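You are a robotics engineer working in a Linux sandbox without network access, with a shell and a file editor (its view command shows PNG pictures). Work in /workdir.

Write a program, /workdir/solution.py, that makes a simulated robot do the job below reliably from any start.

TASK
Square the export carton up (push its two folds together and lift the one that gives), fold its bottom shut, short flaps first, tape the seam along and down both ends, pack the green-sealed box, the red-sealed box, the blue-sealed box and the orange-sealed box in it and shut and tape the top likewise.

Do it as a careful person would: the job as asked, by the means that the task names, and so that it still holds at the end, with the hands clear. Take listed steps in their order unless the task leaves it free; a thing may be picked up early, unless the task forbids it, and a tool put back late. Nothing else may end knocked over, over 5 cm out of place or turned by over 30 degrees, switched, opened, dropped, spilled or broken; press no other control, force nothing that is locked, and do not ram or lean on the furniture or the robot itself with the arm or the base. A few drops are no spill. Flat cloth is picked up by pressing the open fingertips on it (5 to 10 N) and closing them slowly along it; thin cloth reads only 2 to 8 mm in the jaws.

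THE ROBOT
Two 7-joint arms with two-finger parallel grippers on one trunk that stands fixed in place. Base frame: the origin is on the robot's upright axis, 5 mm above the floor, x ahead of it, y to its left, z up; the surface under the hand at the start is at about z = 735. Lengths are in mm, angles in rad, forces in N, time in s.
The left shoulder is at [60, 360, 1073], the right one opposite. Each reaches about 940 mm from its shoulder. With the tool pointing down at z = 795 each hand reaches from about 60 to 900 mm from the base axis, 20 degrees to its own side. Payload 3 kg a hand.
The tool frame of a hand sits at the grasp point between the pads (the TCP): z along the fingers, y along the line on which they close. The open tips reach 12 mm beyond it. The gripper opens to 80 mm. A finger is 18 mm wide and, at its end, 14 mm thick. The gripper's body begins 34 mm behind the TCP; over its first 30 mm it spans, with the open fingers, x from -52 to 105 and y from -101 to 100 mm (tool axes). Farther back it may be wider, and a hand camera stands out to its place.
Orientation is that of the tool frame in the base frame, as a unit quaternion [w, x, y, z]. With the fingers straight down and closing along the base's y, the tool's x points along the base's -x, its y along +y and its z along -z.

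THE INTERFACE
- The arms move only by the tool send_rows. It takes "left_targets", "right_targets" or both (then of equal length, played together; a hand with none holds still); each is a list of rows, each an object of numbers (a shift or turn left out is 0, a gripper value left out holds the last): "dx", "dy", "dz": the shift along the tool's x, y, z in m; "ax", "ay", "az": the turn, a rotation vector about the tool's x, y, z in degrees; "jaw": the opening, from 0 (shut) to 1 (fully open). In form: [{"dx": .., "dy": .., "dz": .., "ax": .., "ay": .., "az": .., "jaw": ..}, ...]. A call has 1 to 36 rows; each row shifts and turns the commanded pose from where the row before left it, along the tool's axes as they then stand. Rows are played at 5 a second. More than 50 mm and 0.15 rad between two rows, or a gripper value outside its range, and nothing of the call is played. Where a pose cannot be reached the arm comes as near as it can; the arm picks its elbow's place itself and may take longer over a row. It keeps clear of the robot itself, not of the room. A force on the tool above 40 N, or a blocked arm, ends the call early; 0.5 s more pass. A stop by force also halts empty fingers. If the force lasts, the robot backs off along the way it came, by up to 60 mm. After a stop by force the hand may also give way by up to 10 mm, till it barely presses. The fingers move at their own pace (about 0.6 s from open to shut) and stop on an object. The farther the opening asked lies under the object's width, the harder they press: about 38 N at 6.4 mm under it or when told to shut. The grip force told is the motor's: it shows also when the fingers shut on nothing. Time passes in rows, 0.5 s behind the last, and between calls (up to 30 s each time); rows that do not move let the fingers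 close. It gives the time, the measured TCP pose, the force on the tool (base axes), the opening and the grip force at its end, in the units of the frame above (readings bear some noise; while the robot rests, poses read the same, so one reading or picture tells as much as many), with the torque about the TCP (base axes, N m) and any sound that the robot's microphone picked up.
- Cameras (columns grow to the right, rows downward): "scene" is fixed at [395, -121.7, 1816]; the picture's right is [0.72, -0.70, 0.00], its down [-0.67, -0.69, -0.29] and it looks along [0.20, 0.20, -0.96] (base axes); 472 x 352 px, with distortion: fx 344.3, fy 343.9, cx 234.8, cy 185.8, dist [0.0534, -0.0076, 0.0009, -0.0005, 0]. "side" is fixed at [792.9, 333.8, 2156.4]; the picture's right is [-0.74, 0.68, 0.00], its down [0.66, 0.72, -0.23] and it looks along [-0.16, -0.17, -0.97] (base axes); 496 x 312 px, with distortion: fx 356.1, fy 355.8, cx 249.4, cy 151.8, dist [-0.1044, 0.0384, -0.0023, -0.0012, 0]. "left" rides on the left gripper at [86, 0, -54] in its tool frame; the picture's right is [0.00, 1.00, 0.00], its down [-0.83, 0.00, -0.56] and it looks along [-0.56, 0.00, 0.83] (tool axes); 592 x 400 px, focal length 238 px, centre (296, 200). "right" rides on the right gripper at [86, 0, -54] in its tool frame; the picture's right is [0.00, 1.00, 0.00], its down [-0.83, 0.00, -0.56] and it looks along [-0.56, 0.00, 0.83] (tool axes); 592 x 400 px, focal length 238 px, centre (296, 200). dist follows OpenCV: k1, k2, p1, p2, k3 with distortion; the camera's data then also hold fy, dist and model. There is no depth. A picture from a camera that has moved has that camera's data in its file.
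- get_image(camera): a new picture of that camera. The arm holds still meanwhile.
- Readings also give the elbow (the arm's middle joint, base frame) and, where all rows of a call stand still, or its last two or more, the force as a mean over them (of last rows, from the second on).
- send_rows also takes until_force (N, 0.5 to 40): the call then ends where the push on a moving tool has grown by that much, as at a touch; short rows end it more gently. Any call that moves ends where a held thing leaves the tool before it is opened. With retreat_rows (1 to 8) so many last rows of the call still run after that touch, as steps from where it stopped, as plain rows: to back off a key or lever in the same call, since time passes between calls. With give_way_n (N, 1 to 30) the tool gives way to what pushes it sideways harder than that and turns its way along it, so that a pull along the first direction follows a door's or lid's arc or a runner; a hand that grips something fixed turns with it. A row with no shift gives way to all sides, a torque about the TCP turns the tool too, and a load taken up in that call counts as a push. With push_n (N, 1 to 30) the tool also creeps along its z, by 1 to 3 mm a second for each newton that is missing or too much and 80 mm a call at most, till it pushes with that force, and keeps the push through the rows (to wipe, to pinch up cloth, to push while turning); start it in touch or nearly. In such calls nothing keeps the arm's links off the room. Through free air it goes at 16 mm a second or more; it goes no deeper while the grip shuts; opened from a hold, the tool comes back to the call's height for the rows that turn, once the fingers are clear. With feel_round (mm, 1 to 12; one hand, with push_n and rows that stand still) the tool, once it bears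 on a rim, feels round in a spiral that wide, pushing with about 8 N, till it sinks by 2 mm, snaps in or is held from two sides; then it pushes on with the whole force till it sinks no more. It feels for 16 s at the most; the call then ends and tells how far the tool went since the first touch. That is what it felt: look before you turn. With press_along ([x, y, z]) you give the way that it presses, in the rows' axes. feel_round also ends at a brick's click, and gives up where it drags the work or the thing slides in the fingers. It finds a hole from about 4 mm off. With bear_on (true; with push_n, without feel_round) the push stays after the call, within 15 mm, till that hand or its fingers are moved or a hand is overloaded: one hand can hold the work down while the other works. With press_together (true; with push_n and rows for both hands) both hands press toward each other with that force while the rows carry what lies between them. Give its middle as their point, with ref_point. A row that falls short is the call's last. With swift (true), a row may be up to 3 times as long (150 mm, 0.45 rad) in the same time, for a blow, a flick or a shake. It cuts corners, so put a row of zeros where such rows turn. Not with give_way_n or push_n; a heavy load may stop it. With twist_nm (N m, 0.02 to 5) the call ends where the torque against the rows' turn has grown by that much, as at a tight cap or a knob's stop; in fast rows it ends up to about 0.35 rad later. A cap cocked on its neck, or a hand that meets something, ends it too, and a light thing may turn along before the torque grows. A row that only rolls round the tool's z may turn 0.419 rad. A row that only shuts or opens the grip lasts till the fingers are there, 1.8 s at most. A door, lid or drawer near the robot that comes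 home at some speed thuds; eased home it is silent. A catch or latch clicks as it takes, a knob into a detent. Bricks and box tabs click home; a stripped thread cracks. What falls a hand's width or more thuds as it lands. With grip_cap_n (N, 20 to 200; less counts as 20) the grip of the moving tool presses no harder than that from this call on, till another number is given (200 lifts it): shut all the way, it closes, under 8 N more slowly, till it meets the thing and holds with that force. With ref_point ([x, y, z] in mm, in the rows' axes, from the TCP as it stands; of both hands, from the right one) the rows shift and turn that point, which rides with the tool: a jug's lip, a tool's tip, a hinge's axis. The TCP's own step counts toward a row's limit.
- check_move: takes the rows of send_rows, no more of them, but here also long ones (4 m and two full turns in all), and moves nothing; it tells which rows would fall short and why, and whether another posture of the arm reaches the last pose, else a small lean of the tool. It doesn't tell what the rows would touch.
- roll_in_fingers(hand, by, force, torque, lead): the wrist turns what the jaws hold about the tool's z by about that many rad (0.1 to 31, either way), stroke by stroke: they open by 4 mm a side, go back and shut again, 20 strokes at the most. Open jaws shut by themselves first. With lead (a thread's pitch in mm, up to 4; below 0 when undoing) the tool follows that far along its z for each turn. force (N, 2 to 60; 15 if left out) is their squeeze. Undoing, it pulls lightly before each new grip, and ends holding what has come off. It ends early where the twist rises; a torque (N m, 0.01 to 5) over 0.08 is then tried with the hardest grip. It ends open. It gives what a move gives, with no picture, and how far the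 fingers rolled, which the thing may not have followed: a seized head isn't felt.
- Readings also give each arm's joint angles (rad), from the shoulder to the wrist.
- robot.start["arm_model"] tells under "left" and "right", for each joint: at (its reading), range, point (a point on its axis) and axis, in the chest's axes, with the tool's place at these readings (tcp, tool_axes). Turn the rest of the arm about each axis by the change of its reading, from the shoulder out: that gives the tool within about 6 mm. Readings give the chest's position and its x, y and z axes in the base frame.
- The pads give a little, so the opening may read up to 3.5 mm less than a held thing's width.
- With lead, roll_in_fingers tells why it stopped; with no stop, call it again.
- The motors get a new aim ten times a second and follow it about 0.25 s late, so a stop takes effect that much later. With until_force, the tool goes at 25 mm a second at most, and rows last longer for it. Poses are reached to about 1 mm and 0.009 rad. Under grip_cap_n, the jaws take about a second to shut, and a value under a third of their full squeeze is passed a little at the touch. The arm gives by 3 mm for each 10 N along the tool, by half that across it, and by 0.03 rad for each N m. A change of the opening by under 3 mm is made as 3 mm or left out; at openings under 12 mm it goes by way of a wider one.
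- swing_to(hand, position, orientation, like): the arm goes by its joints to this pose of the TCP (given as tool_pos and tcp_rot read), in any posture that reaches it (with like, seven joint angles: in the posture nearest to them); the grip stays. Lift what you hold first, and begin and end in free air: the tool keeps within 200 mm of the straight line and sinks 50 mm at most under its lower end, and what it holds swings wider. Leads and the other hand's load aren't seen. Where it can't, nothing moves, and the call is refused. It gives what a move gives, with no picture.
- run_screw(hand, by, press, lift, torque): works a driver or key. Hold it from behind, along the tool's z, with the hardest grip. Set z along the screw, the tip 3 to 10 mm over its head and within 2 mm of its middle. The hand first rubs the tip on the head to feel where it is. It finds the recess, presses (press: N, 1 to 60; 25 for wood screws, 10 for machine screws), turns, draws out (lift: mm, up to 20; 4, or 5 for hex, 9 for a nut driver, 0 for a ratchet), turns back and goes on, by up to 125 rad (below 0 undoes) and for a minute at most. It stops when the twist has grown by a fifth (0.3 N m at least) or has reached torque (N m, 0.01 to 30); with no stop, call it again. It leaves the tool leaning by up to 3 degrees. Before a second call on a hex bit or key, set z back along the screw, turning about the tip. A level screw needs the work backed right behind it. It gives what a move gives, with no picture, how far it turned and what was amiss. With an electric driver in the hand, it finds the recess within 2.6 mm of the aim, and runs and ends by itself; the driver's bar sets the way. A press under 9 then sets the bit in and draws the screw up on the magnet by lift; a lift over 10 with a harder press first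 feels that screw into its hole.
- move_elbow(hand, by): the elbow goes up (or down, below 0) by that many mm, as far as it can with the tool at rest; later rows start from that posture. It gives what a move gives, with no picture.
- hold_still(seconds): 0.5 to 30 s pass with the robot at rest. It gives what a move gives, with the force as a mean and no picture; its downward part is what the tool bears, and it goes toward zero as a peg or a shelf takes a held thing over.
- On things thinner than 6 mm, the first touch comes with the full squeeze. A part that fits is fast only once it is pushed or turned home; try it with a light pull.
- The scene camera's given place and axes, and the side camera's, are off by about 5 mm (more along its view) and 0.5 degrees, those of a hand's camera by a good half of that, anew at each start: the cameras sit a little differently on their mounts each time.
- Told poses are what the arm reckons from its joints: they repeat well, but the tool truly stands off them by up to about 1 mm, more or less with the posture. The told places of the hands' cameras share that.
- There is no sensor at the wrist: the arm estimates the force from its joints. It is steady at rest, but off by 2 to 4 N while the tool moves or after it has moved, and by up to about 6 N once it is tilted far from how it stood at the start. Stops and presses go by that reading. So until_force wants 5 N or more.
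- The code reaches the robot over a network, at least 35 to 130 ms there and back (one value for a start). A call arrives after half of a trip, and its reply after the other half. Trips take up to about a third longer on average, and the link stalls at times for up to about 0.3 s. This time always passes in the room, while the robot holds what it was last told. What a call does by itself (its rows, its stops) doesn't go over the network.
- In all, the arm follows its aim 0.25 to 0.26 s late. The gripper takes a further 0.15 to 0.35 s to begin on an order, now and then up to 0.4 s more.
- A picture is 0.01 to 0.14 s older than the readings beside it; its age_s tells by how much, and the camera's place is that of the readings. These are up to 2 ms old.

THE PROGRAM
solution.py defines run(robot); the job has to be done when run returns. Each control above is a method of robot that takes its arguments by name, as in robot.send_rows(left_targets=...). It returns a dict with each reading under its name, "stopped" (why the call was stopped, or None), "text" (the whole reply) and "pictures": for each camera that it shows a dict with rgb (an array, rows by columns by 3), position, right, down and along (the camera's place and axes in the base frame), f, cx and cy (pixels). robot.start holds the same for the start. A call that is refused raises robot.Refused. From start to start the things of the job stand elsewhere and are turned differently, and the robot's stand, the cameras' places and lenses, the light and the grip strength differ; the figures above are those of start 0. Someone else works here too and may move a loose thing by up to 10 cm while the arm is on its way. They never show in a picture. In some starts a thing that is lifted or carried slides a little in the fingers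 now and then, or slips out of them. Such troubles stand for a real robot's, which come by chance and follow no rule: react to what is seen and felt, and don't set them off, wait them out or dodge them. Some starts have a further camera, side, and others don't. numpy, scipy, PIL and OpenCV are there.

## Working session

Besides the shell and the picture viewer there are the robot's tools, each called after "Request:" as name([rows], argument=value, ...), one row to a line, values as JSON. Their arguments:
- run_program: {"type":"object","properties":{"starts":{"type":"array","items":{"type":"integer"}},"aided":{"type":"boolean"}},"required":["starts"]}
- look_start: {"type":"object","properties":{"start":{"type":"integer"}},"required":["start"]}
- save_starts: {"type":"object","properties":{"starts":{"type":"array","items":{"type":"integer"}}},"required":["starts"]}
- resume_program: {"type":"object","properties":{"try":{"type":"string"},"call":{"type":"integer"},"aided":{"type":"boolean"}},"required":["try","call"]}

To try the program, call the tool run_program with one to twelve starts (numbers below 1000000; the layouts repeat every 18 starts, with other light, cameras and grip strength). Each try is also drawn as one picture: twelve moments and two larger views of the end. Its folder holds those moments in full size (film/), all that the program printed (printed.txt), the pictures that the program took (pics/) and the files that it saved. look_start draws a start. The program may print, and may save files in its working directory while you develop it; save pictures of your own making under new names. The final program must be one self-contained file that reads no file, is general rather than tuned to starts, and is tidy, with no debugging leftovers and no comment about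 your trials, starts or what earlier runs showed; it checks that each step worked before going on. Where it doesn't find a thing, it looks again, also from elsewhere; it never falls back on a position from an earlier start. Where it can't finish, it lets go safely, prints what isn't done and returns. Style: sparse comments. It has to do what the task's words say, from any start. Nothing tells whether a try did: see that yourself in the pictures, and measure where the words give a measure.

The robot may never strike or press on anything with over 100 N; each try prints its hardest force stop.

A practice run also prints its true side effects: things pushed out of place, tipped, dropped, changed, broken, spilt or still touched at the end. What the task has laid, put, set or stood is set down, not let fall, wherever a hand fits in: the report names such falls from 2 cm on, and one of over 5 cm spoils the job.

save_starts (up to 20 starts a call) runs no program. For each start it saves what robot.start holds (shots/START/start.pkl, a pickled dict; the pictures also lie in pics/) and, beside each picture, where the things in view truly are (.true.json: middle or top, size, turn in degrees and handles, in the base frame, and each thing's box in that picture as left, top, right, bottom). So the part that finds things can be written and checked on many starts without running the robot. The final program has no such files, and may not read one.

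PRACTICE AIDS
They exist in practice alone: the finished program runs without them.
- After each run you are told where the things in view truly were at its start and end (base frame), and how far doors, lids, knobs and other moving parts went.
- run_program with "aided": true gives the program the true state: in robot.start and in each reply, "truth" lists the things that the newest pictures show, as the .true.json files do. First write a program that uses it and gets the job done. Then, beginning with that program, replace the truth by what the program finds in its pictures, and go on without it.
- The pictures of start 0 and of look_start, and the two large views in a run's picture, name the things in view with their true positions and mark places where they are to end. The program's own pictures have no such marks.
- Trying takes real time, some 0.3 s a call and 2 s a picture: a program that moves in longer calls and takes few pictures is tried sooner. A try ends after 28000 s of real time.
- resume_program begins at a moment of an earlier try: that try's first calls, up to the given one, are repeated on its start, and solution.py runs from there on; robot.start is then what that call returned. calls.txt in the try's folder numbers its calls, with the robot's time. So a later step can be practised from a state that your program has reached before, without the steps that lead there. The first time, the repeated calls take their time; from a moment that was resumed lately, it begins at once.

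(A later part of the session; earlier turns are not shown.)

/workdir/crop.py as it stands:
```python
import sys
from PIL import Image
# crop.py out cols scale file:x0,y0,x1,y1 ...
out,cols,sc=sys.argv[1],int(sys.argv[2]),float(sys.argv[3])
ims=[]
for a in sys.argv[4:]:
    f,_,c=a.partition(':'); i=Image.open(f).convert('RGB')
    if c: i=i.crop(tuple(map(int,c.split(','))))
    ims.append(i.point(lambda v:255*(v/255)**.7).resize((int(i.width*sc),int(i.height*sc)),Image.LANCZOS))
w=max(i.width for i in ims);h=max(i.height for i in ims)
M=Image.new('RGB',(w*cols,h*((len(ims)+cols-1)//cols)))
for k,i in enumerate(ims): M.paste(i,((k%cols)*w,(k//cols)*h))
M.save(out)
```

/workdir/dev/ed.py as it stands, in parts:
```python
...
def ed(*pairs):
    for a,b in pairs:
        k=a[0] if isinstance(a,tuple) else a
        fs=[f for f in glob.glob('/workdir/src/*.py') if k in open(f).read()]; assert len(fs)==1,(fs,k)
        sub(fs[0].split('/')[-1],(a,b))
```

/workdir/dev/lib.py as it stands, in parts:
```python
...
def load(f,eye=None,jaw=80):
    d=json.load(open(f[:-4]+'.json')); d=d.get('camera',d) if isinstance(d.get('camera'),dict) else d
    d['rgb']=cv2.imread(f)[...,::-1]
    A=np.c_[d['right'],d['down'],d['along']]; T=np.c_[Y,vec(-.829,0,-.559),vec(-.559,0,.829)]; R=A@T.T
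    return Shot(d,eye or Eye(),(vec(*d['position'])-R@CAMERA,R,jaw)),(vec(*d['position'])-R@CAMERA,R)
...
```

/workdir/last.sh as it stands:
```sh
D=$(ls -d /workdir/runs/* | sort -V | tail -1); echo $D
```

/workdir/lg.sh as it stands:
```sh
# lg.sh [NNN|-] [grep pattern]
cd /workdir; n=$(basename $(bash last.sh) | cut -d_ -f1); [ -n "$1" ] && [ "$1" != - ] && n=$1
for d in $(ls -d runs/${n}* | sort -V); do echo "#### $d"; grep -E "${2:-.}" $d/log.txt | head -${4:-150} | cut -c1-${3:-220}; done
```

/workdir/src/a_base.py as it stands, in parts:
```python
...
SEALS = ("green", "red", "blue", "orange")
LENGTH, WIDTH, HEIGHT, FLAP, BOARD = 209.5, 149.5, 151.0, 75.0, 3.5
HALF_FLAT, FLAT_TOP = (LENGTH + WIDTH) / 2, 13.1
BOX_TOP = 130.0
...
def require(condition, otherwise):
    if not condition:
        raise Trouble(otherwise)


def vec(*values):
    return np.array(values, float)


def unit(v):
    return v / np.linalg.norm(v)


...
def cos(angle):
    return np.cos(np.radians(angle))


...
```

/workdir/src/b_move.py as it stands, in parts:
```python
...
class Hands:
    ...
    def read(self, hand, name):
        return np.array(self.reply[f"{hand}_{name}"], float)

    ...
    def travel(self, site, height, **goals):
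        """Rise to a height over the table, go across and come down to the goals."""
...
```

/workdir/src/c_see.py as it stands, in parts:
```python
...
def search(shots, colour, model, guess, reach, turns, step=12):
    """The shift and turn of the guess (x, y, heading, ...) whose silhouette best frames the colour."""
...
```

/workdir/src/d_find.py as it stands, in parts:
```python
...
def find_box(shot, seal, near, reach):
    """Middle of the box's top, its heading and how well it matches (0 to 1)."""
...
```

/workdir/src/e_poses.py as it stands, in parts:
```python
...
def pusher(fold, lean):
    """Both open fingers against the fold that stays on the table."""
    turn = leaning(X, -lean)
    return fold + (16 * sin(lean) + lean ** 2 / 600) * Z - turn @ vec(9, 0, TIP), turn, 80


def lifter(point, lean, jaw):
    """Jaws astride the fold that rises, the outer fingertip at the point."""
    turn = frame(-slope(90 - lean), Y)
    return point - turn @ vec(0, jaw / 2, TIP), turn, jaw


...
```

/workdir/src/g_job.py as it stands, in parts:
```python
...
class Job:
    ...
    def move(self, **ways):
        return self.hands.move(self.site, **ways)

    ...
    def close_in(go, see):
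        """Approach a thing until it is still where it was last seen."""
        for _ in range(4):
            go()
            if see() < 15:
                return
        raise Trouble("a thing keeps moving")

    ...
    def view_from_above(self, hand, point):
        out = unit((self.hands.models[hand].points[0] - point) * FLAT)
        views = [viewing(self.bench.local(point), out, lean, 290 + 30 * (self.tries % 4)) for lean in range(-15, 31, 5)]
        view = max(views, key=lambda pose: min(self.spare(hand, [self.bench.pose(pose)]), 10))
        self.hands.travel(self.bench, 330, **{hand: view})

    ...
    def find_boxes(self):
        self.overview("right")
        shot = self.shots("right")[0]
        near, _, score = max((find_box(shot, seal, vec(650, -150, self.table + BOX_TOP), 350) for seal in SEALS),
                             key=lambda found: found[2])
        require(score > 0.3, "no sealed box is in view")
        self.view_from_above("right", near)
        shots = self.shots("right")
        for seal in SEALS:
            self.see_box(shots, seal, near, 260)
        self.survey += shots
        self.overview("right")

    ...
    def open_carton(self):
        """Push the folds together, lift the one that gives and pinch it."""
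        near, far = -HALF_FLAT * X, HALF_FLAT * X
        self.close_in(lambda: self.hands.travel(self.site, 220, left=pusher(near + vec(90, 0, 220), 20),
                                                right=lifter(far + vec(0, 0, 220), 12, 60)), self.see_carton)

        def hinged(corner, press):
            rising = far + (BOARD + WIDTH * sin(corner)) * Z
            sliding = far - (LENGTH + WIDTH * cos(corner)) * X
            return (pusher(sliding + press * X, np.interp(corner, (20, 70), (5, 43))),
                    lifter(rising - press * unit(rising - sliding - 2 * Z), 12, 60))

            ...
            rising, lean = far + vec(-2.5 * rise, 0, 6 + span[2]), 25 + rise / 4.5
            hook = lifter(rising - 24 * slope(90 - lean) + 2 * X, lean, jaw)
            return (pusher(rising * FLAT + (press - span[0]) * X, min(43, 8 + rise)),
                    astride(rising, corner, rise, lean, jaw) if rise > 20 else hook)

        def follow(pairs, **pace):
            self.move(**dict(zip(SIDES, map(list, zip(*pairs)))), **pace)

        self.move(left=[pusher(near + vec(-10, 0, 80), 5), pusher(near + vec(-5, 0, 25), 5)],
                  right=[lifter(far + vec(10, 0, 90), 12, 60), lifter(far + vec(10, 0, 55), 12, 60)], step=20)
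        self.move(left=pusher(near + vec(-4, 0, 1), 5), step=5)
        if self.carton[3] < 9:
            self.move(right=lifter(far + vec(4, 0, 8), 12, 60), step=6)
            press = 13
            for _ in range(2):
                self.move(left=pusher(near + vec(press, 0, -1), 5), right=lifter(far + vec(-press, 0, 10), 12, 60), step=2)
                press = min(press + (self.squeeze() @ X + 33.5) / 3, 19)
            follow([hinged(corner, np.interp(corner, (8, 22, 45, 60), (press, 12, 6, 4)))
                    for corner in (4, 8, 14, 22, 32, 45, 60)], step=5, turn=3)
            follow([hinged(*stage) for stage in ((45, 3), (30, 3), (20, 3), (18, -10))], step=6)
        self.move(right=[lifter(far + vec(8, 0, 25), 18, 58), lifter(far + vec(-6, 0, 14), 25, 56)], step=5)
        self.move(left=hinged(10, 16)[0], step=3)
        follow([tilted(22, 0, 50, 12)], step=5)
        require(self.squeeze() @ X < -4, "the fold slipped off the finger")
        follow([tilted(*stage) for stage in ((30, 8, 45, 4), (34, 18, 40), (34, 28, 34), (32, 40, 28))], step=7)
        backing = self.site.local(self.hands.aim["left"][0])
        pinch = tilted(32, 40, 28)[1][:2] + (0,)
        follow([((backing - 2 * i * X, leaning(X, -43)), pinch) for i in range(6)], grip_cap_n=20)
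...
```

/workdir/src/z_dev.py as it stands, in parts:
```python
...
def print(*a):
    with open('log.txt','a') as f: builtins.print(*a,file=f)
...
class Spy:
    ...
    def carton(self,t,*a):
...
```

```bash
cd /workdir; bash lg.sh 114 'open_carton|follow' 170 14 | grep -v "row 1 " | head -70; for d in runs/115* runs/116*; do grep VAR $d/log.txt | cut -c1-150; done
```

```text
#### runs/114_start103
  63 open_carton swing l F[0 2 0] w79.6 near[-180 0 5] far[179 -1 11] L[-102 234] R[201 400] th2
  64 open_carton swing r F[1 0 1] w79.9 near[-180 0 5] far[179 -1 11] L[-102 234] R[153 238] th2
  65 open_carton l F[0 2 0] w79.6 r F[1 0 1] w59.8 near[-180 0 5] far[179 -1 11] L[-102 234] R[153 238] th2
  68 open_carton l F[-2 1 -1] w79.6 r F[0 0 1] w59.8 near[-180 0 5] far[179 -1 11] L[-195 37] R[163 73] th2
  69 open_carton l F[-1 2 -1] w79.6 near[-180 0 5] far[179 -1 11] L[-194 14] R[163 73] th2
  70 open_carton r F[0 0 3] w59.8 near[-180 0 5] far[179 -1 11] L[-194 14] R[157 26] th2
  71 open_carton l F[20 17 0] w79.9 r F[-21 -18 -1] w65.9 near[-178 -2 10] far[181 -2 8] L[-188 15] R[151 23] th2
  72 open_carton l F[22 22 0] w79.9 r F[-23 -21 1] w66.6 near[-178 -3 10] far[181 -2 8] L[-188 16] R[150 22] th2
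  73 open_carton l F[-1 2 0] w79.6 r F[-1 0 1] w60.1 near[-161 -5 5] far[198 -3 11] L[-173 17] R[157 97] th2 stopped in row 17 (left hand): the force on the tool passed i
  74 open_carton l F[-1 3 0] w79.9 r F[0 0 -1] w60.1 near[-106 -4 5] far[253 -5 11] L[-115 16] R[150 150] th2
  75 open_carton l F[-3 -1 4] w79.6 r F[0 0 1] w60.1 near[-106 -4 5] far[253 -5 11] L[-193 13] R[162 71] th2
  76 open_carton r F[-2 -2 3] w56.9 near[-108 -4 12] far[250 -6 5] L[-194 13] R[153 40] th2
  77 open_carton l F[2 4 4] w79.6 near[-108 -4 12] far[250 -6 5] L[-172 14] R[153 40] th2
  78 open_carton l F[2 4 4] w79.9 r F[-2 0 1] w50.0 near[-109 -4 5] far[250 -5 11] L[-168 14] R[153 63] th2
#### runs/114_start108
  63 open_carton swing l F[0 0 0] w79.9 near[-180 -2 4] far[179 -1 9] L[-102 234] R[281 400] th2
  64 open_carton swing r F[0 0 0] w79.6 near[-180 -2 4] far[179 -1 9] L[-102 234] R[152 238] th2
  65 open_carton l F[0 0 0] w79.9 r F[0 0 0] w59.6 near[-180 -2 4] far[179 -1 9] L[-102 234] R[152 238] th2
  68 open_carton l F[-1 0 1] w79.9 r F[2 0 0] w59.6 near[-180 0 4] far[179 0 9] L[-194 38] R[163 73] th2
  69 open_carton l F[-2 -1 1] w79.9 near[-180 0 4] far[179 0 9] L[-193 14] R[163 73] th2
  70 open_carton r F[1 0 0] w59.6 near[-180 0 4] far[179 0 9] L[-193 14] R[156 25] th2
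  71 open_carton l F[11 24 1] w79.9 r F[-13 -23 2] w64.4 near[-181 -2 6] far[178 1 8] L[-190 15] R[149 25] th2
  72 open_carton l F[14 27 2] w79.9 r F[-14 -26 3] w65.2 near[-181 -2 6] far[178 1 7] L[-190 16] R[149 24] th2
  73 open_carton l F[4 8 -2] w79.9 r F[-2 -6 6] w60.8 near[-105 -1 14] far[178 0 134] L[-119 17] R[151 151] th63
  74 open_carton l F[0 -1 0] w79.9 r F[-1 0 0] w60.3 near[-171 -1 4] far[179 0 55] L[-192 13] R[162 69] th20
  75 open_carton r F[0 0 -2] w57.2 near[-177 -1 11] far[179 0 33] L[-192 13] R[153 37] th13
  76 open_carton l F[8 15 -2] w79.9 near[-170 -2 11] far[186 2 33] L[-180 14] R[158 37] th13
  77 open_carton l F[7 14 -3] w79.9 r F[-7 -15 4] w55.4 near[-165 -3 11] far[183 2 60] L[-175 13] R[157 64] th24
  78 open_carton l F[4 7 -5] w79.9 r F[-5 -7 5] w29.2 near[-126 -2 12] far[75 -3 280] L[-143 16] R[67 267] th42
#### runs/114_start111
#### runs/114_start114
  64 open_carton swing l F[-1 -1 0] w80.0 near[-179 0 4] far[180 0 9] L[-102 235] R[204 400] th2
  65 open_carton swing r F[0 1 -1] w79.8 near[-179 0 4] far[180 0 9] L[-102 235] R[153 238] th2
  66 open_carton l F[0 -1 0] w80.0 r F[1 1 -1] w59.7 near[-179 0 4] far[180 0 9] L[-102 235] R[153 238] th2
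  69 open_carton l F[2 0 3] w80.0 r F[2 1 -1] w59.7 near[-180 0 4] far[179 0 9] L[-195 38] R[163 73] th2
  70 open_carton l F[1 1 2] w80.0 near[-180 0 4] far[179 0 9] L[-193 14] R[163 73] th2
  71 open_carton r F[1 0 1] w59.7 near[-180 0 4] far[179 0 9] L[-193 14] R[156 26] th2
  72 open_carton l F[16 22 0] w80.0 r F[-16 -20 1] w63.8 near[-180 -2 6] far[179 2 8] L[-189 15] R[150 24] th2
  73 open_carton l F[20 28 1] w80.0 r F[-18 -25 2] w64.4 near[-179 -1 7] far[180 1 7] L[-189 15] R[149 24] th2
  74 open_carton l F[6 8 -4] w80.0 r F[-3 -4 6] w60.9 near[-106 -1 14] far[178 1 134] L[-120 17] R[151 151] th63
  75 open_carton l F[0 -1 3] w80.0 r F[2 2 -1] w60.0 near[-170 0 4] far[180 0 54] L[-192 13] R[161 69] th20
  76 open_carton r F[1 0 0] w57.1 near[-177 0 15] far[179 0 31] L[-192 14] R[153 37] th13
  77 open_carton l F[12 16 0] w80.0 near[-170 -1 14] far[186 0 30] L[-179 14] R[159 36] th13
  78 open_carton l F[9 15 -2] w80.0 r F[-8 -12 5] w54.8 near[-165 -1 15] far[184 0 58] L[-175 14] R[158 64] th24
  79 open_carton l F[4 10 -6] w80.0 r F[-7 -6 8] w29.3 near[-133 -2 17] far[77 1 279] L[-146 15] R[67 267] th42
#### runs/114_start115
  63 open_carton swing l F[-1 0 0] w80.0 near[-179 0 3] far[180 0 9] L[-101 234] R[190 400] th2
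  64 open_carton swing r F[1 0 2] w80.0 near[-179 0 3] far[180 0 9] L[-102 234] R[153 238] th2
  65 open_carton l F[-1 0 0] w80.0 r F[1 0 2] w60.0 near[-179 0 3] far[180 0 9] L[-102 234] R[153 238] th2
  68 open_carton l F[0 -1 2] w80.0 r F[2 2 0] w60.0 near[-180 0 3] far[179 -1 9] L[-194 38] R[163 73] th2
  69 open_carton l F[1 0 1] w80.0 near[-180 0 3] far[179 -1 9] L[-194 14] R[163 73] th2
  70 open_carton r F[1 1 0] w60.0 near[-180 0 3] far[179 -1 9] L[-194 14] R[157 25] th2
  71 open_carton l F[20 16 1] w80.0 r F[-18 -17 2] w64.0 near[-180 -2 5] far[179 0 7] L[-189 16] R[149 24] th2
  72 open_carton l F[24 19 2] w80.0 r F[-22 -20 3] w64.8 near[-180 -3 7] far[179 0 7] L[-189 17] R[149 23] th2
  73 open_carton l F[6 5 -2] w80.0 r F[-3 -3 2] w60.8 near[-105 -1 14] far[179 -1 133] L[-119 17] R[151 151] th62
  74 open_carton l F[0 1 2] w80.0 r F[2 1 0] w60.0 near[-171 0 4] far[179 0 53] L[-192 13] R[162 69] th20
  75 open_carton r F[0 1 1] w57.2 near[-177 -1 14] far[180 -1 30] L[-192 13] R[153 36] th13
  76 open_carton l F[12 12 0] w80.0 near[-170 -2 14] far[186 -1 30] L[-179 14] R[159 36] th13
  77 open_carton l F[12 10 -3] w80.0 r F[-12 -9 4] w54.8 near[-165 -2 14] far[184 -1 57] L[-174 14] R[158 63] th24
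  78 open_carton l F[0 1 2] w80.0 r F[-2 0 -2] w27.0 near[-138 0 3] far[99 0 261] L[-151 18] R[77 240] th25 stopped in row 30 (right hand): the held thing left the tool
VAR 5 -1 12 10 th2.0 n6.2 f9.7 F14 | 15:2.0 18:2.0 20:2.0 22:2.0 25:2.0 30:7.0 n7.8 f7.8
VAR 5 -1 12 8 th2.0 n6.0 f10.1 F13 | 12:2.0 16:2.0 19:2.0 23:2.0 26:2.0 29:2.0 31:2.0 34:2.0 n8.3 f6.7
VAR 5 -1 12 6 th2.0 n6.2 f9.7 F11 | 11:2.0 14:2.0 18:2.0 22:2.0 25:2.0 28:2.0 31:2.0 33:2.0 n8.6 f6.8
VAR 5 -1 12 12 th2.0 n6.2 f9.7 F11 | 10:2.0 13:2.0 16:2.0 21:7.0 n5.9 f9.2
VAR 5 -1 25 10 th2.0 n6.0 f10.1 F12 | 13:2.0 14:2.0 16:6.8 n6.1 f8.5
VAR 0 1 12 10 th2.0 n6.2 f9.7 F11 | 10:2.0 13:2.0 17:2.0 20:6.7 n6.2 f8.3
VAR 5 2 12 10 th2.0 n5.2 f10.9 F4 | 3:2.0 4:2.0 4:2.0 5:2.1 5:2.1 6:2.1 6:2.1 6:2.0 n5.3 f10.9
VAR 15 -1 12 10 th2.0 n5.3 f10.3 F4 | 3:2.0 5:2.0 6:2.0 8:2.0 9:2.0 9:2.1 11:2.1 10:2.1 n5.3 f9.2
VAR 15 1 12 10 th2.0 n5.3 f10.3 F1 | 1:2.0 0:2.0 1:2.0 1:2.0 2:2.0 2:2.0 -1:2.0 0:2.0 n5.3 f-3.7
VAR 5 -1 12 10 th2.0 n7.0 f9.7 F10 | 10:2.0 12:2.0 16:2.0 19:2.0 22:2.0 23:7.3 n9.6 f7.6
VAR 5 -1 25 4 th2.0 n5.3 f10.8 F18 | 16:2.0 19:2.0 20:2.0 25:2.0 28:2.0 31:2.0 35:2.0 n7.7 f2.8
VAR 5 -1 25 6 th2.0 n5.9 f10.6 F16 | 15:2.0 18:2.0 21:2.0 26:2.0 29:2.0 31:2.0 33:6.1 n8.7 f5.4
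VAR 5 -1 25 8 th2.0 n6.4 f10.1 F16 | 15:2.0 17:2.0 21:2.0 25:2.0 28:6.5 n7.1 f7.6
VAR 5 -1 25 12 th2.0 n6.2 f10.0 F15 | 15:2.0 18:2.0 19:4.3 n6.0 f8.8
VAR 5 -1 25 14 th2.0 n9.6 f7.7 F3 | 0:2.0 1:2.0 1:2.0 1:2.0 1:2.0 1:2.0 2:2.0 1:2.0 n5.3 f-3.2
VAR 5 -1 19 7 th2.0 n6.4 f10.1 F14 | 15:2.0 18:2.0 20:2.0 23:4.9 n7.4 f8.1
VAR 5 -1 19 9 th2.0 n7.0 f10.0 F14 | 14:2.0 16:2.0 20:2.0 22:6.9 n7.1 f8.6
VAR 5 -1 19 11 th2.0 n6.7 f10.0 F14 | -0:2.0 1:2.0 1:2.0 -1:2.0 0:2.0 1:2.0 1:2.0 1:2.0 n5.3 f-3.2
VAR 5 -1 19 13 th2.0 n6.2 f10.0 F3 | 0:2.0 -0:2.0 1:2.0 2:2.0 1:2.0 1:2.0 1:2.0 0:2.0 n5.3 f-3.2
VAR 0 0 25 9 th2.0 n6.2 f10.0 F15 | 15:2.0 18:2.0 21:2.0 22:2.1 1:2.0 4:2.0 4:2.0 4:2.0 n5.2 f-3.2
VAR 0 2 25 9 th2.0 n6.2 f10.0 F16 | 14:2.0 18:2.0 20:2.0 23:2.0 27:2.0 31:2.0 33:7.5 n9.4 f8.5
VAR 0 4 25 9 th2.0 n6.2 f10.0 F14 | 14:2.0 19:2.0 22:2.0 25:2.0 27:2.0 30:2.0 34:2.0 34:7.4 n8.1 f8.5
VAR 2 -1 25 9 th2.0 n6.2 f10.0 F15 | 15:2.0 17:6.5 n6.4 f8.6
VAR 2 1 25 9 th2.0 n6.2 f10.0 F15 | 14:2.7 17:7.0 n5.6 f9.6
VAR 2 3 25 9 th2.0 n6.4 f10.0 F14 | 15:2.0 17:2.0 20:6.9 n6.6 f8.6
VAR 5 -3 25 9 th2.0 n6.4 f10.1 F15 | 13:2.0 16:2.0 19:7.0 n7.1 f8.9
VAR 5 1 25 9 th2.0 n6.2 f10.0 F14 | 12:2.0 15:5.4 n5.7 f9.8
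VAR 5 -1 12 14 th2.0 n5.3 f10.8 F-0 | -0:2.0 0:2.0 1:2.0 0:2.0 -0:2.0 1:2.0 0:2.0 1:2.0 n5.3 f-3.2
```

```bash
cd /workdir; for d in $(ls -d runs/09* runs/1* | sort -V); do [ -f $d/log.txt ] && grep -m2 "calibrate" $d/log.txt | tail -1 | grep -o "z[0-9.]*" | tr '\n' ' ' | sed "s|^|${d#runs/}:|"; done; echo; grep -E "find_carton|press_on|feel_down|calibrate" runs/114_start103/log.txt | head -20 | cut -c1-200;  grep -E "find_carton|press_on|feel_down|calibrate" runs/114_start108/log.txt | head -12 | cut -c1-200
```

```text
  7 find_carton l F[0 0 0] w79.9 r F[-1 0 1] w79.9 
  10 find_carton l F[0 0 0] w79.9 r F[0 0 1] w79.9 
* calibrate p6 m0.97 [ 664.2  149.3 -181.6    2.1   11.2] [0 0 0 0 0 0 0 0] err [0.1 0.4 0.2] th2 z6.2 
  13 press_on_carton swing r F[-1 0 1] w79.9 
  14 press_on_carton swing l F[-2 1 1] w79.9 
  15 press_on_carton l F[0 1 0] w0.0 r F[-1 0 0] w79.9 
  18 press_on_carton l F[-2 1 1] w0.0 
  19 feel_down l F[-1 2 0] w0.0  stopped in row 15 (left hand): touch
* calibrate p8 m0.97 [ 664.1  149.3 -181.6    2.1    0. ] [0 0 0 0 0 0 0 0]
  47 press_on_carton swing l F[-1 -1 -1] w79.9 
  48 press_on_carton swing r F[0 0 1] w79.9 
  49 press_on_carton l F[-1 1 0] w0.0 r F[-1 1 2] w0.0 
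  52 press_on_carton l F[-1 -1 0] w0.0 r F[0 0 2] w0.0 
  53 feel_down l F[-2 2 0] w0.0  stopped in row 15 (left hand): touch
  54 feel_down r F[-1 1 2] w0.0  stopped in row 15 (right hand): touch
  86 press_on_carton swing l F[-2 2 -1] w79.6 
  87 press_on_carton swing r F[0 1 1] w79.9 
  88 press_on_carton l F[-2 2 0] w0.0 r F[0 0 1] w0.0 
  91 press_on_carton l F[1 1 1] w0.0 r F[0 1 1] w0.0 
  92 feel_down l F[-2 2 1] w0.0  stopped in row 16 (left hand): touch
  7 find_carton l F[-1 0 -1] w79.9 r F[0 0 0] w79.9 
  10 find_carton l F[-1 0 0] w79.9 r F[0 0 1] w79.9 
* calibrate p6 m0.99 [ 646.3  139.9 -118.9    2.1    4. ] [0 0 0 0 0 0 0 0] err [ 0.8  1.3 -0.1] th2 z8.8 
  13 press_on_carton swing r F[1 -1 0] w79.9 
  14 press_on_carton swing l F[-2 -1 0] w79.9 
  15 press_on_carton l F[-1 -1 0] w0.0 r F[0 -1 -1] w79.9 
  18 press_on_carton l F[-1 -1 0] w0.0 
  19 feel_down l F[-1 0 1] w0.0  stopped in row 13 (left hand): touch
* calibrate p8 m0.99 [ 646.6  139.9 -118.9    2.1    0. ] [0 0 0 0 0 0 0 0]
  47 press_on_carton swing l F[-2 -1 -1] w79.9 
  48 press_on_carton swing r F[1 -1 -1] w79.9 
  49 press_on_carton l F[-2 -1 -2] w0.0 r F[0 -1 0] w0.0 
```

```bash
cd /workdir; cat > /tmp/zz.py <<'E'
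import glob,re
out={}
for d in sorted(glob.glob('runs/*')):
    if int(d[5:8])<60: continue
    try: t=open(d+'/log.txt').read()
    except: continue
    i=t.find('== 4 ')
    if i<0: continue
    m=re.search(r'see_carton.* th2 z([\d.]+)',t[i:])
    if m: out.setdefault(int(d.split('start')[1].split('_')[0]),[]).append(m.group(1))
print(' '.join(f"{k}:{'/'.join(v)}" for k,v in sorted(out.items())))
E
python3 /tmp/zz.py
```

```text
1:6.4/6.4 2:6.4/6.5 3:6.1/6.2/6.0 4:6.8/7.1/7.0 5:6.6 6:6.5 7:5.9/6.1/6.0 8:6.3/6.0 9:6.4 10:6.3/6.3/6.3 11:6.1/6.1/6.0 12:6.2 13:6.9/6.9 14:6.4 15:6.2 16:6.4/6.3 17:6.4 21:6.8/6.9 28:6.5 30:6.1 36:7.0 37:6.9 38:6.8 40:6.3/6.3 43:6.9 49:6.1 56:6.4/6.4 61:5.7 65:6.4 67:6.8 70:7.2 103:8.4 108:6.7 113:6.6 114:6.6 115:6.0 117:6.4
```

```bash
cd /workdir; for s in 103 108 114 115; do echo $s; grep -E "feel_down" runs/114_start$s/q.txt | head -5 | sed -E 's/\[[^]]*\]\[[^]]*\](\[[^]]*\])/\1/g'; done; grep -n "^19\b\|^ *19[ :]" runs/114_start103/calls.txt | cut -c1-300; ls runs/114_start103 | head -30 | tr '\n' ' '
```

```text
103
19 send_rows feel_down 25.1 [664 150 772] [501 -133 1087]
53 send_rows feel_down 75.6 [737 257 771] [538 98 794]
54 send_rows feel_down 79.2 [737 257 774] [538 98 772]
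92 send_rows feel_down 163.6 [466 321 770] [394 31 794]
93 send_rows feel_down 166.5 [466 321 770] [394 31 775]
108
19 send_rows feel_down 23.2 [646 141 769] [483 -142 1080]
53 send_rows feel_down 76.0 [583 254 768] [537 57 792]
54 send_rows feel_down 79.6 [583 254 770] [537 58 768]
84 send_rows feel_down 160.0 [599 380 1116] [410 105 1092]
313 send_rows feel_down 646.0 [490 389 1129] [494 71 872]
114
19 send_rows feel_down 23.6 [552 78 765] [389 -204 1077]
54 send_rows feel_down 76.8 [628 184 764] [420 -25 787]
55 send_rows feel_down 80.3 [628 183 765] [420 -24 763]
85 send_rows feel_down 160.0 [600 380 1112] [456 45 1080]
115
19 send_rows feel_down 23.4 [556 108 761] [394 -174 1074]
53 send_rows feel_down 71.6 [652 198 760] [597 -16 783]
54 send_rows feel_down 75.1 [652 198 760] [597 -16 760]
85 send_rows feel_down 155.1 [600 380 1108] [411 60 1067]
315 send_rows feel_down 632.4 [495 352 1121] [463 36 864]
19:19 25.1 s send_rows
calls.txt film film.png fit51.png log.txt pics printed.txt q.txt see14.pkl see16.pkl see18.pkl see20.pkl see22.pkl see24.pkl see26.pkl see28.pkl see30.pkl see32.pkl see34.pkl see36.pkl see38.pkl see39.pkl see41.pkl see43.pkl see45.pkl see47.pkl see49.pkl see51.pkl see53.pkl see55.pkl 
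```

```bash
cd /workdir; cat > /tmp/zz.py <<'E'
import glob,re,pickle
for d in sorted(glob.glob('runs/*')):
    if int(d[5:8])<100: continue
    try: t=open(d+'/log.txt').read(); tab=pickle.load(open(d+'/state4.pkl','rb'))[2]['table']; q=open(d+'/q.txt').read().split('\n')
    except Exception as e: continue
    i=t.find('== 4 ')
    m=re.search(r'see_carton.* th2 z([\d.]+)',t[i:]); c=re.search(r'calibrate.* th2 z([\d.]+)',t)
    if not m or not c: continue
    true=tab+float(m.group(1))-6.4; o=[]
    for l in q:
        if ' slide_flat ' in l:
            g=re.findall(r'\[([^]]*)\]',l); n=l.split()[0]; f=re.search(rf'\n  {n} slide_flat (.*)',t).group(1)
            o.append((round(int(g[2].split()[2])-true-12,1),round(int(g[5].split()[2])-true-12,1),re.findall(r'(-?\d+)\]',f)[:2]))
    print(d[5:],m.group(1),'vis',c.group(1),o)
E
python3 /tmp/zz.py
```

```text
106_start10 6.3 vis 9.0 []
106_start11 6.0 vis 8.9 []
106_start40 6.3 vis 6.2 []
106_start56 6.4 vis 6.7 []
106_start61 5.7 vis 3.6 []
106_start65 6.4 vis 6.8 []
106_start67 6.8 vis 5.5 []
106_start70 7.2 vis 9.8 []
112_start10 6.3 vis 9.1 []
112_start113 6.6 vis 8.0 []
112_start117 6.4 vis 7.7 []
112_start21 6.8 vis 5.3 []
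112_start28 6.5 vis 8.0 []
112_start30 6.1 vis 5.5 []
112_start56 6.4 vis 6.6 []
113_start1 6.4 vis 4.1 [(np.float64(10.1), np.float64(14.1), ['6', '7'])]
113_start13 6.9 vis 7.5 [(np.float64(11.6), np.float64(9.6), ['5', '12']), (np.float64(11.6), np.float64(13.6), ['8', '7'])]
113_start16 6.3 vis 5.6 [(np.float64(9.9), np.float64(13.9), ['8', '6'])]
113_start21 6.9 vis 5.1 [(np.float64(12.2), np.float64(12.2), ['7', '9']), (np.float64(10.2), np.float64(13.2), ['6', '8'])]
113_start7 6.0 vis 5.6 [(np.float64(12.1), np.float64(12.1), ['3', '9']), (np.float64(12.1), np.float64(12.1), ['7', '7'])]
114_start103 8.4 vis 6.2 [(np.float64(12.6), np.float64(10.6), ['11', '11']), (np.float64(12.6), np.float64(10.6), ['12', '13']), (np.float64(7.6), np.float64(12.6), ['9', '10']), (np.float64(8.6), np.float64(12.6), ['7', '10'])]
114_start108 6.7 vis 8.8 [(np.float64(13.4), np.float64(10.4), ['11', '11']), (np.float64(14.4), np.float64(9.4), ['9', '9'])]
114_start114 6.6 vis 7.1 [(np.float64(13.1), np.float64(11.1), ['10', '10']), (np.float64(13.1), np.float64(12.1), ['11', '11'])]
114_start115 6.0 vis 5.4 [(np.float64(12.6), np.float64(12.6), ['8', '9']), (np.float64(12.6), np.float64(12.6), ['11', '7'])]
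```

```bash
cd /workdir; cat dev/ed.py; python3 - <<'E'
exec(open('/workdir/dev/ed.py').read())
ed(('''        near, far = -HALF_FLAT * X, HALF_FLAT * X
        self.close_in(lambda: self.hands.travel(self.site, 220,''','''        near, far = (vec(end * HALF_FLAT, 0, (0, 2, -2)[self.tries % 3]) for end in (-1, 1))
        self.close_in(lambda: self.hands.travel(self.site, 220,'''),
('''np.interp(corner, (20, 70), (5, 43))),
                    lifter(rising - press * unit(rising - sliding - 2 * Z), 12, 60))''','''np.interp(corner, (20, 70), (2.5, 43))),
                    lifter(rising - press * unit(rising - sliding - 5 * Z), np.interp(corner, (20, 45), (25, 12)), 60))'''),
('''            sliding = far - (LENGTH + WIDTH * cos(corner)) * X
''','''            sliding = far - (LENGTH + WIDTH * cos(corner)) * X - Z
'''),
(('''        self.move(left=[pusher(near + vec(-10, 0, 80), 5)''','''            follow([hinged(*stage) for stage in ((45, 3)'''),
'''        self.move(left=[pusher(near + vec(-10, 0, 80), 5), pusher(near + vec(-5, 0, 25), 2.5)],
                  right=[lifter(far + vec(10, 0, 90), 18, 60), lifter(far + vec(10, 0, 55), 18, 60)], step=20)
        self.move(left=pusher(near + vec(-4, 0, 1), 2.5), step=5)
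        if self.carton[3] < 9:
            follow([hinged(2, -4)], step=6)
            follow([hinged(*stage) for stage in ((2, 8), (8, 9), (9, 15), (14, 14))], step=2)
            follow([hinged(*stage) for stage in ((22, 12), (32, 9), (45, 6), (60, 4))], step=5, turn=3)
'''))
E
sed -n '/def open_carton/,/tilted(22, 0/p' src/g_job.py
```

```text
def sub(p,*pairs):
    p='/workdir/src/'+[f for f in __import__('os').listdir('/workdir/src') if f.startswith(p)][0]; s=open(p).read()
    for a,b in pairs:
        if isinstance(a,tuple): a=s[s.index(a[0]):s.index(a[1],s.index(a[0]))]
        assert s.count(a)==1,(s.count(a),a)
        s=s.replace(a,b)
    open(p,'w').write(s)
import glob
def ed(*pairs):
    for a,b in pairs:
        k=a[0] if isinstance(a,tuple) else a
        fs=[f for f in glob.glob('/workdir/src/*.py') if k in open(f).read()]; assert len(fs)==1,(fs,k)
        sub(fs[0].split('/')[-1],(a,b))
    def open_carton(self):
        """Push the folds together, lift the one that gives and pinch it."""
        near, far = (vec(end * HALF_FLAT, 0, (0, 2, -2)[self.tries % 3]) for end in (-1, 1))
        self.close_in(lambda: self.hands.travel(self.site, 220, left=pusher(near + vec(90, 0, 220), 20),
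                                                right=lifter(far + vec(0, 0, 220), 12, 60)), self.see_carton)

        def hinged(corner, press):
            rising = far + (BOARD + WIDTH * sin(corner)) * Z
            sliding = far - (LENGTH + WIDTH * cos(corner)) * X - Z
            return (pusher(sliding + press * X, np.interp(corner, (20, 70), (2.5, 43))),
                    lifter(rising - press * unit(rising - sliding - 5 * Z), np.interp(corner, (20, 45), (25, 12)), 60))

        def tilted(corner, rise, jaw, press=1):
            span = LENGTH * slope(rise) + WIDTH * slope(rise + corner)
            rising, lean = far + vec(-2.5 * rise, 0, 6 + span[2]), 25 + rise / 4.5
            hook = lifter(rising - 24 * slope(90 - lean) + 2 * X, lean, jaw)
            return (pusher(rising * FLAT + (press - span[0]) * X, min(43, 8 + rise)),
                    astride(rising, corner, rise, lean, jaw) if rise > 20 else hook)

        def follow(pairs, **pace):
            self.move(**dict(zip(SIDES, map(list, zip(*pairs)))), **pace)

        self.move(left=[pusher(near + vec(-10, 0, 80), 5), pusher(near + vec(-5, 0, 25), 2.5)],
                  right=[lifter(far + vec(10, 0, 90), 18, 60), lifter(far + vec(10, 0, 55), 18, 60)], step=20)
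        self.move(left=pusher(near + vec(-4, 0, 1), 2.5), step=5)
        if self.carton[3] < 9:
            follow([hinged(2, -4)], step=6)
            follow([hinged(*stage) for stage in ((2, 8), (8, 9), (9, 15), (14, 14))], step=2)
            follow([hinged(*stage) for stage in ((22, 12), (32, 9), (45, 6), (60, 4))], step=5, turn=3)
            follow([hinged(*stage) for stage in ((45, 3), (30, 3), (20, 3), (18, -10))], step=6)
        self.move(right=[lifter(far + vec(8, 0, 25), 18, 58), lifter(far + vec(-6, 0, 14), 25, 56)], step=5)
        self.move(left=hinged(10, 16)[0], step=3)
        follow([tilted(22, 0, 50, 12)], step=5)
```

```bash
cd /workdir; python3 - <<'E'
exec(open('/workdir/dev/ed.py').read())
ed((('''        near, _, score = max((find_box(shot, seal, vec(650''','''        self.view_from_above("right", near)'''),
'''        found = [find_box(shot, seal, vec(650, -150, self.table + BOX_TOP), 350) for seal in SEALS]
        tops = [top for top, _, score in found if score > 0.3]
        require(tops, "no sealed box is in view")
        near = np.median(tops, axis=0)
'''))
E
sed -n '/^== 12/,/^== 16/p' runs/114_start103/log.txt | grep -v "row 1 " | grep -v "swing" | cut -c1-175 | head -100
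```

```text
== 12 pack the green-sealed box call 371 t 776.4 
  372 pack l F[-2 3 -2] w79.9 
  374 pack l F[-3 2 -1] w79.9 
  375 view_from_above r F[0 1 0] w79.9 
  377 view_from_above r F[1 2 1] w79.9 
* see_box p74 m0.84 green [618 -225 877 15] err [ 1.3 -1.4 -1.6]
  380 pack r F[0 0 2] w45.0 
  381 pack r F[0 0 2] w45.0 
  382 pack r F[1 0 2] w24.5 
  383 pack r F[-1 1 -1] w16.6  stopped in row 6 (right hand): the held thing left the tool
Trying to pack the green-sealed box: stopped in row 6 (right hand): the held thing left the tool; the commanded pose is now the measured one
  384 feel_down r F[0 0 3] w0.0  stopped in row 16 (right hand): touch
  385 back_off r F[0 0 4] w20.2 
  386 back_off r F[-2 0 0] w20.2 
  387 pack l F[-2 2 0] w79.9 
  388 pack l F[-2 2 0] w79.9 
  390 view_from_above r F[0 0 0] w79.6 
* see_box p75 m0.73 green [615 -226 877 15] err [ 1.1 -1.1 -1.6]
  393 pack r F[-1 0 1] w47.5 
  394 pack r F[-1 0 2] w47.5 
  395 pack r F[-1 0 2] w24.5 
  396 pack r F[-1 0 -1] w24.5 
  397 pack r F[0 1 -3] w24.5 
* see_carton p76 m0.82 [495.2 183.1 -21.5  85.9   0. ] [90 90 90 90 -9 1 -50 -1] err [ 3.8 -5.1 -1.4] th88 z78.8 bt-52 ft-52
  399 pack r F[0 1 0] w24.5 
  400 pack r F[0 0 1] w24.5 
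  401 pack r F[0 1 0] w24.5 
  402 feel_down r F[-1 0 8] w24.5 
  403 pack r F[-1 -1 4] w29.5 
  404 pack r F[0 1 0] w29.5 
== 13 pack the red-sealed box call 405 t 856.7 
  406 pack l F[-3 2 0] w79.9 
  407 pack l F[-3 2 0] w79.9 
  408 view_from_above r F[1 1 1] w29.5 
  410 view_from_above r F[0 1 1] w79.6 
* see_box p78 m0.77 red [605 -168 877 15] err [ 1.6 -0.4 -1.6]
  413 pack r F[0 0 1] w47.5 
  414 pack r F[0 1 2] w47.5 
  415 pack r F[0 1 2] w24.5 
  416 pack r F[0 0 -2] w24.5 
  417 pack r F[0 0 0] w24.5 
* see_carton p79 m0.78 [495.1 182.9 -21.3  85.8   0. ] [90 90 90 90 -12 1 -50 -1] err [ 3.7 -5.3 -1.2] th88 z78.8 bt-52 ft-52
  419 pack r F[-1 2 0] w24.5 
  420 pack r F[0 0 1] w24.5 
  421 pack r F[0 1 1] w24.5 
  422 feel_down r F[0 2 7] w24.5 
  423 pack r F[0 -1 4] w29.5 
  424 pack r F[0 0 1] w29.5 
== 14 pack the blue-sealed box call 425 t 905.5 
  426 pack l F[-1 2 -1] w79.9 
  427 pack l F[-1 2 -1] w79.9 
  428 view_from_above r F[0 1 0] w29.5 
  430 view_from_above r F[0 1 1] w79.6 
* see_box p81 m0.88 blue [587 -113 877 15] err [ 0.8 -0.9 -1.6]
  433 pack r F[0 0 1] w47.9 
  434 pack r F[-1 -1 0] w47.9 
  435 pack r F[-1 -1 0] w24.5 
  436 pack r F[0 0 -1] w24.5 
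  437 pack r F[0 1 0] w24.5 
* see_carton p82 m0.81 [495.4 183.2 -21.   85.6   0. ] [90 90 90 90 -12 1 -50 -1] err [ 4.  -5.2 -1.1] th88 z78.8 bt-52 ft-52
  439 pack r F[0 1 0] w24.5 
  440 pack r F[0 0 2] w24.5 
  441 pack r F[1 1 1] w24.5 
  442 feel_down r F[-1 -2 6] w24.5 
  443 pack r F[1 0 3] w29.5 
  444 pack r F[0 1 0] w29.5 
== 15 pack the orange-sealed box call 445 t 953.5 
  446 pack l F[0 2 0] w79.9 
  447 pack l F[0 2 0] w79.9 
  448 view_from_above r F[0 0 1] w29.5 
  450 view_from_above r F[0 2 1] w79.6 
* see_box p84 m0.93 orange [574 -56 877 15] err [ 0.7 -0.5 -1.6]
  453 pack r F[0 0 0] w47.5 
  454 pack r F[0 -4 5] w47.5 
  455 pack r F[-2 -1 4] w24.5 
  456 pack r F[-1 0 -1] w24.5 
  457 pack r F[0 0 0] w24.5 
* see_carton p85 m0.81 [496.1 207.6 -19.   86.7   0. ] [90 90 90 90 -7 1 -49 -1] err [ 2.8 -5.1 -0.9] th88 z78.9 bt-51 ft-52
  459 pack r F[0 2 0] w24.5 
  460 pack r F[-1 0 5] w24.1  stopped in row 10 (right hand): the force on the tool passed its limit at 40 N (the readings are from after the stop)
  461 pack r F[-2 0 8] w24.1  stopped in row 5 (right hand): the force on the tool passed its limit at 56 N (the readings are from after the stop)
Trying to pack the orange-sealed box: stopped in row 5 (right hand): the force on the tool passed its limit at 56 N (the readings are from after the stop); the commanded pose 
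  462 feel_down r F[0 0 4] w24.1  stopped in row 3 (right hand): touch
  463 back_off r F[0 1 1] w44.3 
  464 back_off r F[0 1 -2] w44.3 
  465 pack l F[-2 1 1] w79.9 
  466 pack l F[-1 2 1] w79.9 
  468 view_from_above r F[1 2 2] w79.9 
* see_box p86 m0.81 orange [574 -56 877 15] err [  25.6 -236.4   -4.6]
Trying to pack the orange-sealed box: the orange-sealed box is not in view
  470 pack l F[0 1 0] w79.9 
  471 pack l F[0 2 1] w79.9 
  472 view_from_above r F[1 0 1] w79.9 
  473 view_from_above r F[2 1 2] w79.9 
* see_box p87 m0.81 orange [574 -56 877 15] err [  25.6 -236.4   -4.6]
Trying to pack the orange-sealed box: the orange-sealed box is not in view
  475 pack l F[-1 2 0] w79.9 
  476 pack l F[-1 2 0] w79.9 
  477 view_from_above r F[1 1 0] w79.9 
  478 view_from_above r F[0 1 1] w79.9 
```

```bash
cd /workdir; ls runs/114_start103/pics | grep png | sed -n '80,92p' | tr '\n' ' '; ls runs/114_start103/film; grep -E "^45[0-9] " runs/114_start103/q.txt | cut -c1-200; grep -B1 -A0 "^== 12" runs/114_start103/log.txt; cat dev/t8.py | head -30
```

```text
449_left.png 456_right.png 462_right.png 470_left.png 477_right.png 483_right.png 491_left.png 498_right.png 504_right.png 512_left.png 523_right.png 528_right.png 533_right.png 00_0s.png
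01_38s.png
02_72s.png
03_99s.png
04_141s.png
05_206s.png
06_289s.png
07_422s.png
08_632s.png
09_739s.png
10_869s.png
11_1017s.png
450 send_rows view_from_above 960.5 [-24 -13 -2 123 18 79 -121][69 367 1399][493 511 1132] [28 13 3 98 -1 84 1][192 -286 1362][552 -69 1077]
452 swing_to pack 965.6 [-24 -13 -2 123 18 79 -121][69 367 1399][493 511 1132] [28 5 3 105 0 70 -164][156 -304 1380][564 -59 1119]
453 send_rows pack 969.0 [-24 -13 -2 123 18 79 -121][69 367 1399][492 511 1132] [30 18 1 119 -1 43 -164][214 -271 1347][564 -59 914]
454 send_rows pack 970.9 [-24 -13 -2 123 18 79 -121][69 367 1399][492 511 1132] [29 23 2 120 0 37 -164][233 -262 1332][565 -60 870]
455 send_rows pack 972.7 [-24 -13 -2 123 18 79 -121][69 367 1399][493 511 1132] [29 23 2 119 -1 37 -164][234 -261 1331][565 -59 870]
456 send_rows pack 974.5 [-24 -13 -2 123 18 79 -121][69 367 1399][493 511 1132] [28 18 3 119 -1 43 -164][215 -272 1347][564 -59 914]
457 send_rows pack 977.3 [-24 -13 -2 123 18 79 -121][69 367 1399][493 511 1132] [27 5 4 105 0 70 -164][155 -305 1380][564 -59 1119]
459 send_rows pack 985.1 [-24 -13 -2 123 18 79 -121][69 367 1399][492 511 1132] [54 25 -5 90 2 65 68][187 -195 1325][494 162 1033]
* see_carton p73 m0.49 [492.4 189.8 -17.8  88.5   0. ] [90 90 90 90 3 1 1 3] err [-1.2  0.3  2.2] th88 z78.9 bt-52 ft-52
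== 12 pack the green-sealed box call 371 t 776.4 
import glob,pickle,time,sys,re
exec(''.join(open(f).read() for f in sorted(glob.glob('/workdir/src/[a-y]_*.py'))))
np.set_printoptions(precision=0,suppress=True)
def unpack(o):
    if isinstance(o,dict):
        d={k:unpack(v) for k,v in o.items() if k!='__cls'}
        if '__cls' not in o: return d
        c=globals()[o['__cls']]; x=c.__new__(c); x.__dict__=d; return x
    if isinstance(o,(list,tuple)): return type(o)(unpack(v) for v in o)
    return o
def jobs():
    best={}
    for f in sorted(glob.glob('/workdir/runs/*/state4.pkl')):
        s=int(re.search(r'start(\d+)',f).group(1)); best[s]=f
    for s in sorted(best,key=lambda s:(s%18,s)):
        try:
            j=Job.__new__(Job); j.__dict__=unpack(pickle.load(open(best[s],'rb'))[2]); j.room.others; j.room.wall; j.hands.models['left'].roll_sign
        except Exception as e: continue
        yield s,j
if __name__=='__main__':
    _bp=best_place
    def best_place(room,models,places,balls,poses,worth):
        b=_bp(room,models,places,balls,poses,worth); s=Site(*b,room.table)
        sp=[(round(models[h].posture(s.pose(p))[1]),h[0],i) for h in SIDES for i,p in enumerate(poses[h])]
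        cl=[(round(room.clearance(hand_balls([p]),b[None])[0]),h[0],i) for h in SIDES for i,p in enumerate(poses[h])]+[(round(room.clearance(balls,b[None])[0]),'c',0)]
        print(' |',b,*min(cl),'q',*min(sp),end=''); return b
    for s,j in jobs():
        print(s%18,s,end=''); w=work_place(j.room,j.hands.models); st=j.room.blocks[-1][0]
        print(' pick',j.room.clearance(slab_balls(112,80,200),np.array([w,j.work]),(st,*PICKING_ROOM)),'old' if (w!=j.work).any() else '',j.work if (w!=j.work).any() else '','stand',st.origin[:2],round(heading(st.axes[:,0])))
```

```bash
cd /workdir; python3 crop.py v/a.png 2 1 runs/114_start103/pics/449_left.png runs/114_start103/film/10_869s.png; grep -E "see_carton" runs/114_start103/log.txt | tail -8 | cut -c1-150; python3 dev/t8.py 2>&1 | cut -c1-120
```

```text
* see_carton p67 m0.61 [493.5 188.8 -20.3  88.4   0. ] [90 90 90 90 4 3 3 4] err [ 0.5 -0.5 -0.3] th88 z152.9 
* see_carton p69 m0.61 [492.9 189.8 -18.8  88.9   0. ] [90 90 90 90 0 1 -1 3] err [-0.7  0.   1.3] th88 z78.9 
* see_carton p71 m0.55 [492.7 189.4 -19.9  88.5   0. ] [90 90 90 90 0 2 -1 2] err [-0.8 -0.5  0.3] th88 z78.9 
* see_carton p73 m0.49 [492.4 189.8 -17.8  88.5   0. ] [90 90 90 90 3 1 1 3] err [-1.2  0.3  2.2] th88 z78.9 bt-52 ft-52
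* see_carton p76 m0.82 [495.2 183.1 -21.5  85.9   0. ] [90 90 90 90 -9 1 -50 -1] err [ 3.8 -5.1 -1.4] th88 z78.8 bt-52 ft-52
* see_carton p79 m0.78 [495.1 182.9 -21.3  85.8   0. ] [90 90 90 90 -12 1 -50 -1] err [ 3.7 -5.3 -1.2] th88 z78.8 bt-52 ft-52
* see_carton p82 m0.81 [495.4 183.2 -21.   85.6   0. ] [90 90 90 90 -12 1 -50 -1] err [ 4.  -5.2 -1.1] th88 z78.8 bt-52 ft-52
* see_carton p85 m0.81 [496.1 207.6 -19.   86.7   0. ] [90 90 90 90 -7 1 -49 -1] err [ 2.8 -5.1 -0.9] th88 z78.9 bt-51 ft-52
0 0 | [480.  80. -24.] 24 r 1 q 11 l 3 pick [79. 79.]   stand [ 649. -178.] 87
0 36 | [480.  80. -24.] 23 r 1 q 12 l 3 pick [79. 79.]   stand [ 649. -176.] 87
0 108 | [480.  80. -24.] 24 r 1 q 12 l 3 pick [80. 80.]   stand [ 649. -179.] 87
1 1 | [450.  40. -28.] 23 c 0 q 11 l 3 pick [73. 73.]   stand [721. -18.] 10
1 37 | [450.  40. -28.] 24 c 0 q 11 l 3 pick [73. 48.] old [465. 100. -24.] stand [722. -18.] 11
2 2 | [465. 120. -24.] 10 l 1 q 5 l 3 pick [97. 97.]   stand [ 468. -189.] 106
2 38 | [465. 120. -24.] 9 r 1 q 6 l 3 pick [97. 97.]   stand [ 467. -189.] 106
2 56 | [465. 120. -24.] 10 l 1 q 5 l 3 pick [97. 97.]   stand [ 467. -189.] 106
3 3 | [510.  40. -12.] 45 r 1 q 12 l 7 pick [101. 101.]   stand [ 734. -170.] 141
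3 21 | [465.  60. -28.] 48 l 1 q 11 l 3 pick [93. 93.]   stand [ 635. -181.] 141
4 4 | [450.  40. -28.] 15 l 1 q 11 l 7 pick [43. 43.]   stand [ 653. -270.] 33
4 40 | [450.  40. -28.] 15 l 1 q 11 l 7 pick [43. 43.]   stand [ 652. -270.] 33
5 5 | [480.  80. -24.] 35 r 1 q 12 l 3 pick [79. 79.] old [465.  60. -24.] stand [ 593. -214.] 147
5 113 | [450.  40. -28.] 41 l 1 q 11 l 7 pick [132. 132.]   stand [ 640. -268.] 147
6 6 | [510.  40. -12.] 45 l 8 q 12 l 7 pick [128. 120.] old [525.  80. -12.] stand [832. -21.] -4
6 114 | [510.  40. -12.] 45 l 8 q 12 l 7 pick [128. 128.]   stand [833. -20.] -4
7 7 | [450.  40. -32.] 7 l 1 q 7 l 6 pick [116. 116.]   stand [ 598. -260.] 103
7 43 | [450.  40. -32.] 7 l 1 q 8 l 6 pick [115. 115.]   stand [ 600. -259.] 102
7 61 | [450.  40. -32.] 7 l 1 q 7 l 6 pick [116. 116.]   stand [ 600. -260.] 102
7 115 | [450.  40. -32.] 6 l 1 q 8 l 6 pick [115. 115.]   stand [ 599. -259.] 103
8 8 | [480.  80. -24.] 55 c 0 q 12 l 3 pick [88. 88.]   stand [ 679. -169.] 167
9 9 | [480.  80. -24.] 37 l 8 q 12 l 3 pick [108.  67.] old [510.  40. -12.] stand [ 779. -173.] 16
9 117 | [510.  40. -12.] 60 l 1 q 12 l 7 pick [123. 123.]   stand [ 824. -229.] 16
10 10 | [495. 160. -12.] 16 l 8 q 6 l 7 pick [20. 20.]   stand [ 636. -142.] 32
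10 28 | [525. 100. -12.] 41 l 1 q 12 l 7 pick [56. 56.]   stand [ 793. -181.] 32
11 11 | [495. 180. -16.] 18 r 1 q 6 l 3 pick [16. 16.]   stand [ 619. -124.] 31
11 65 | [495. 180. -16.] 17 r 1 q 6 l 3 pick [15. 15.]   stand [ 619. -124.] 31
12 12 | [450.  40. -28.] 58 l 1 q 11 l 7 pick [147.  85.] old [510.  40. -12.] stand [ 775. -235.] 12
12 30 | [480.  80. -24.] 36 l 8 q 11 l 3 pick [95. 95.]   stand [ 772. -135.] 12
13 13 | [495. 200. -20.] 33 l 9 q 4 l 3 pick [35. 35.]   stand [ 596. -140.] 15
13 49 | [495. 200. -24.] 31 l 9 q 5 l 3 pick [32. 13.] old [495. 180. -24.] stand [ 596. -141.] 15
13 67 | [495. 200. -24.] 23 l 9 q 5 l 3 pick [31. 12.] old [495. 180. -24.] stand [ 596. -139.] 15
13 103 | [495. 200. -24.] 26 l 9 q 5 l 3 pick [32. 32.]   stand [ 596. -140.] 15
14 14 | [450.  40. -28.] 48 l 1 q 11 l 7 pick [133. 133.]   stand [ 709. -230.] 170
15 15 | [510. 140. -12.] 15 l 9 q 9 l 7 pick [89. 10.] old [450.  60. -32.] stand [ 565. -241.] 0
16 16 | [450.  40. -28.] 40 r 1 q 11 l 7 pick [85. 85.]   stand [ 654. -188.] 109
16 70 | [450.  40. -28.] 41 r 1 q 11 l 3 pick [85. 85.]   stand [ 654. -187.] 109
17 17 | [465.  60. -28.] 25 r 1 q 11 l 3 pick [25. 25.]   stand [ 577. -275.] 5
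```

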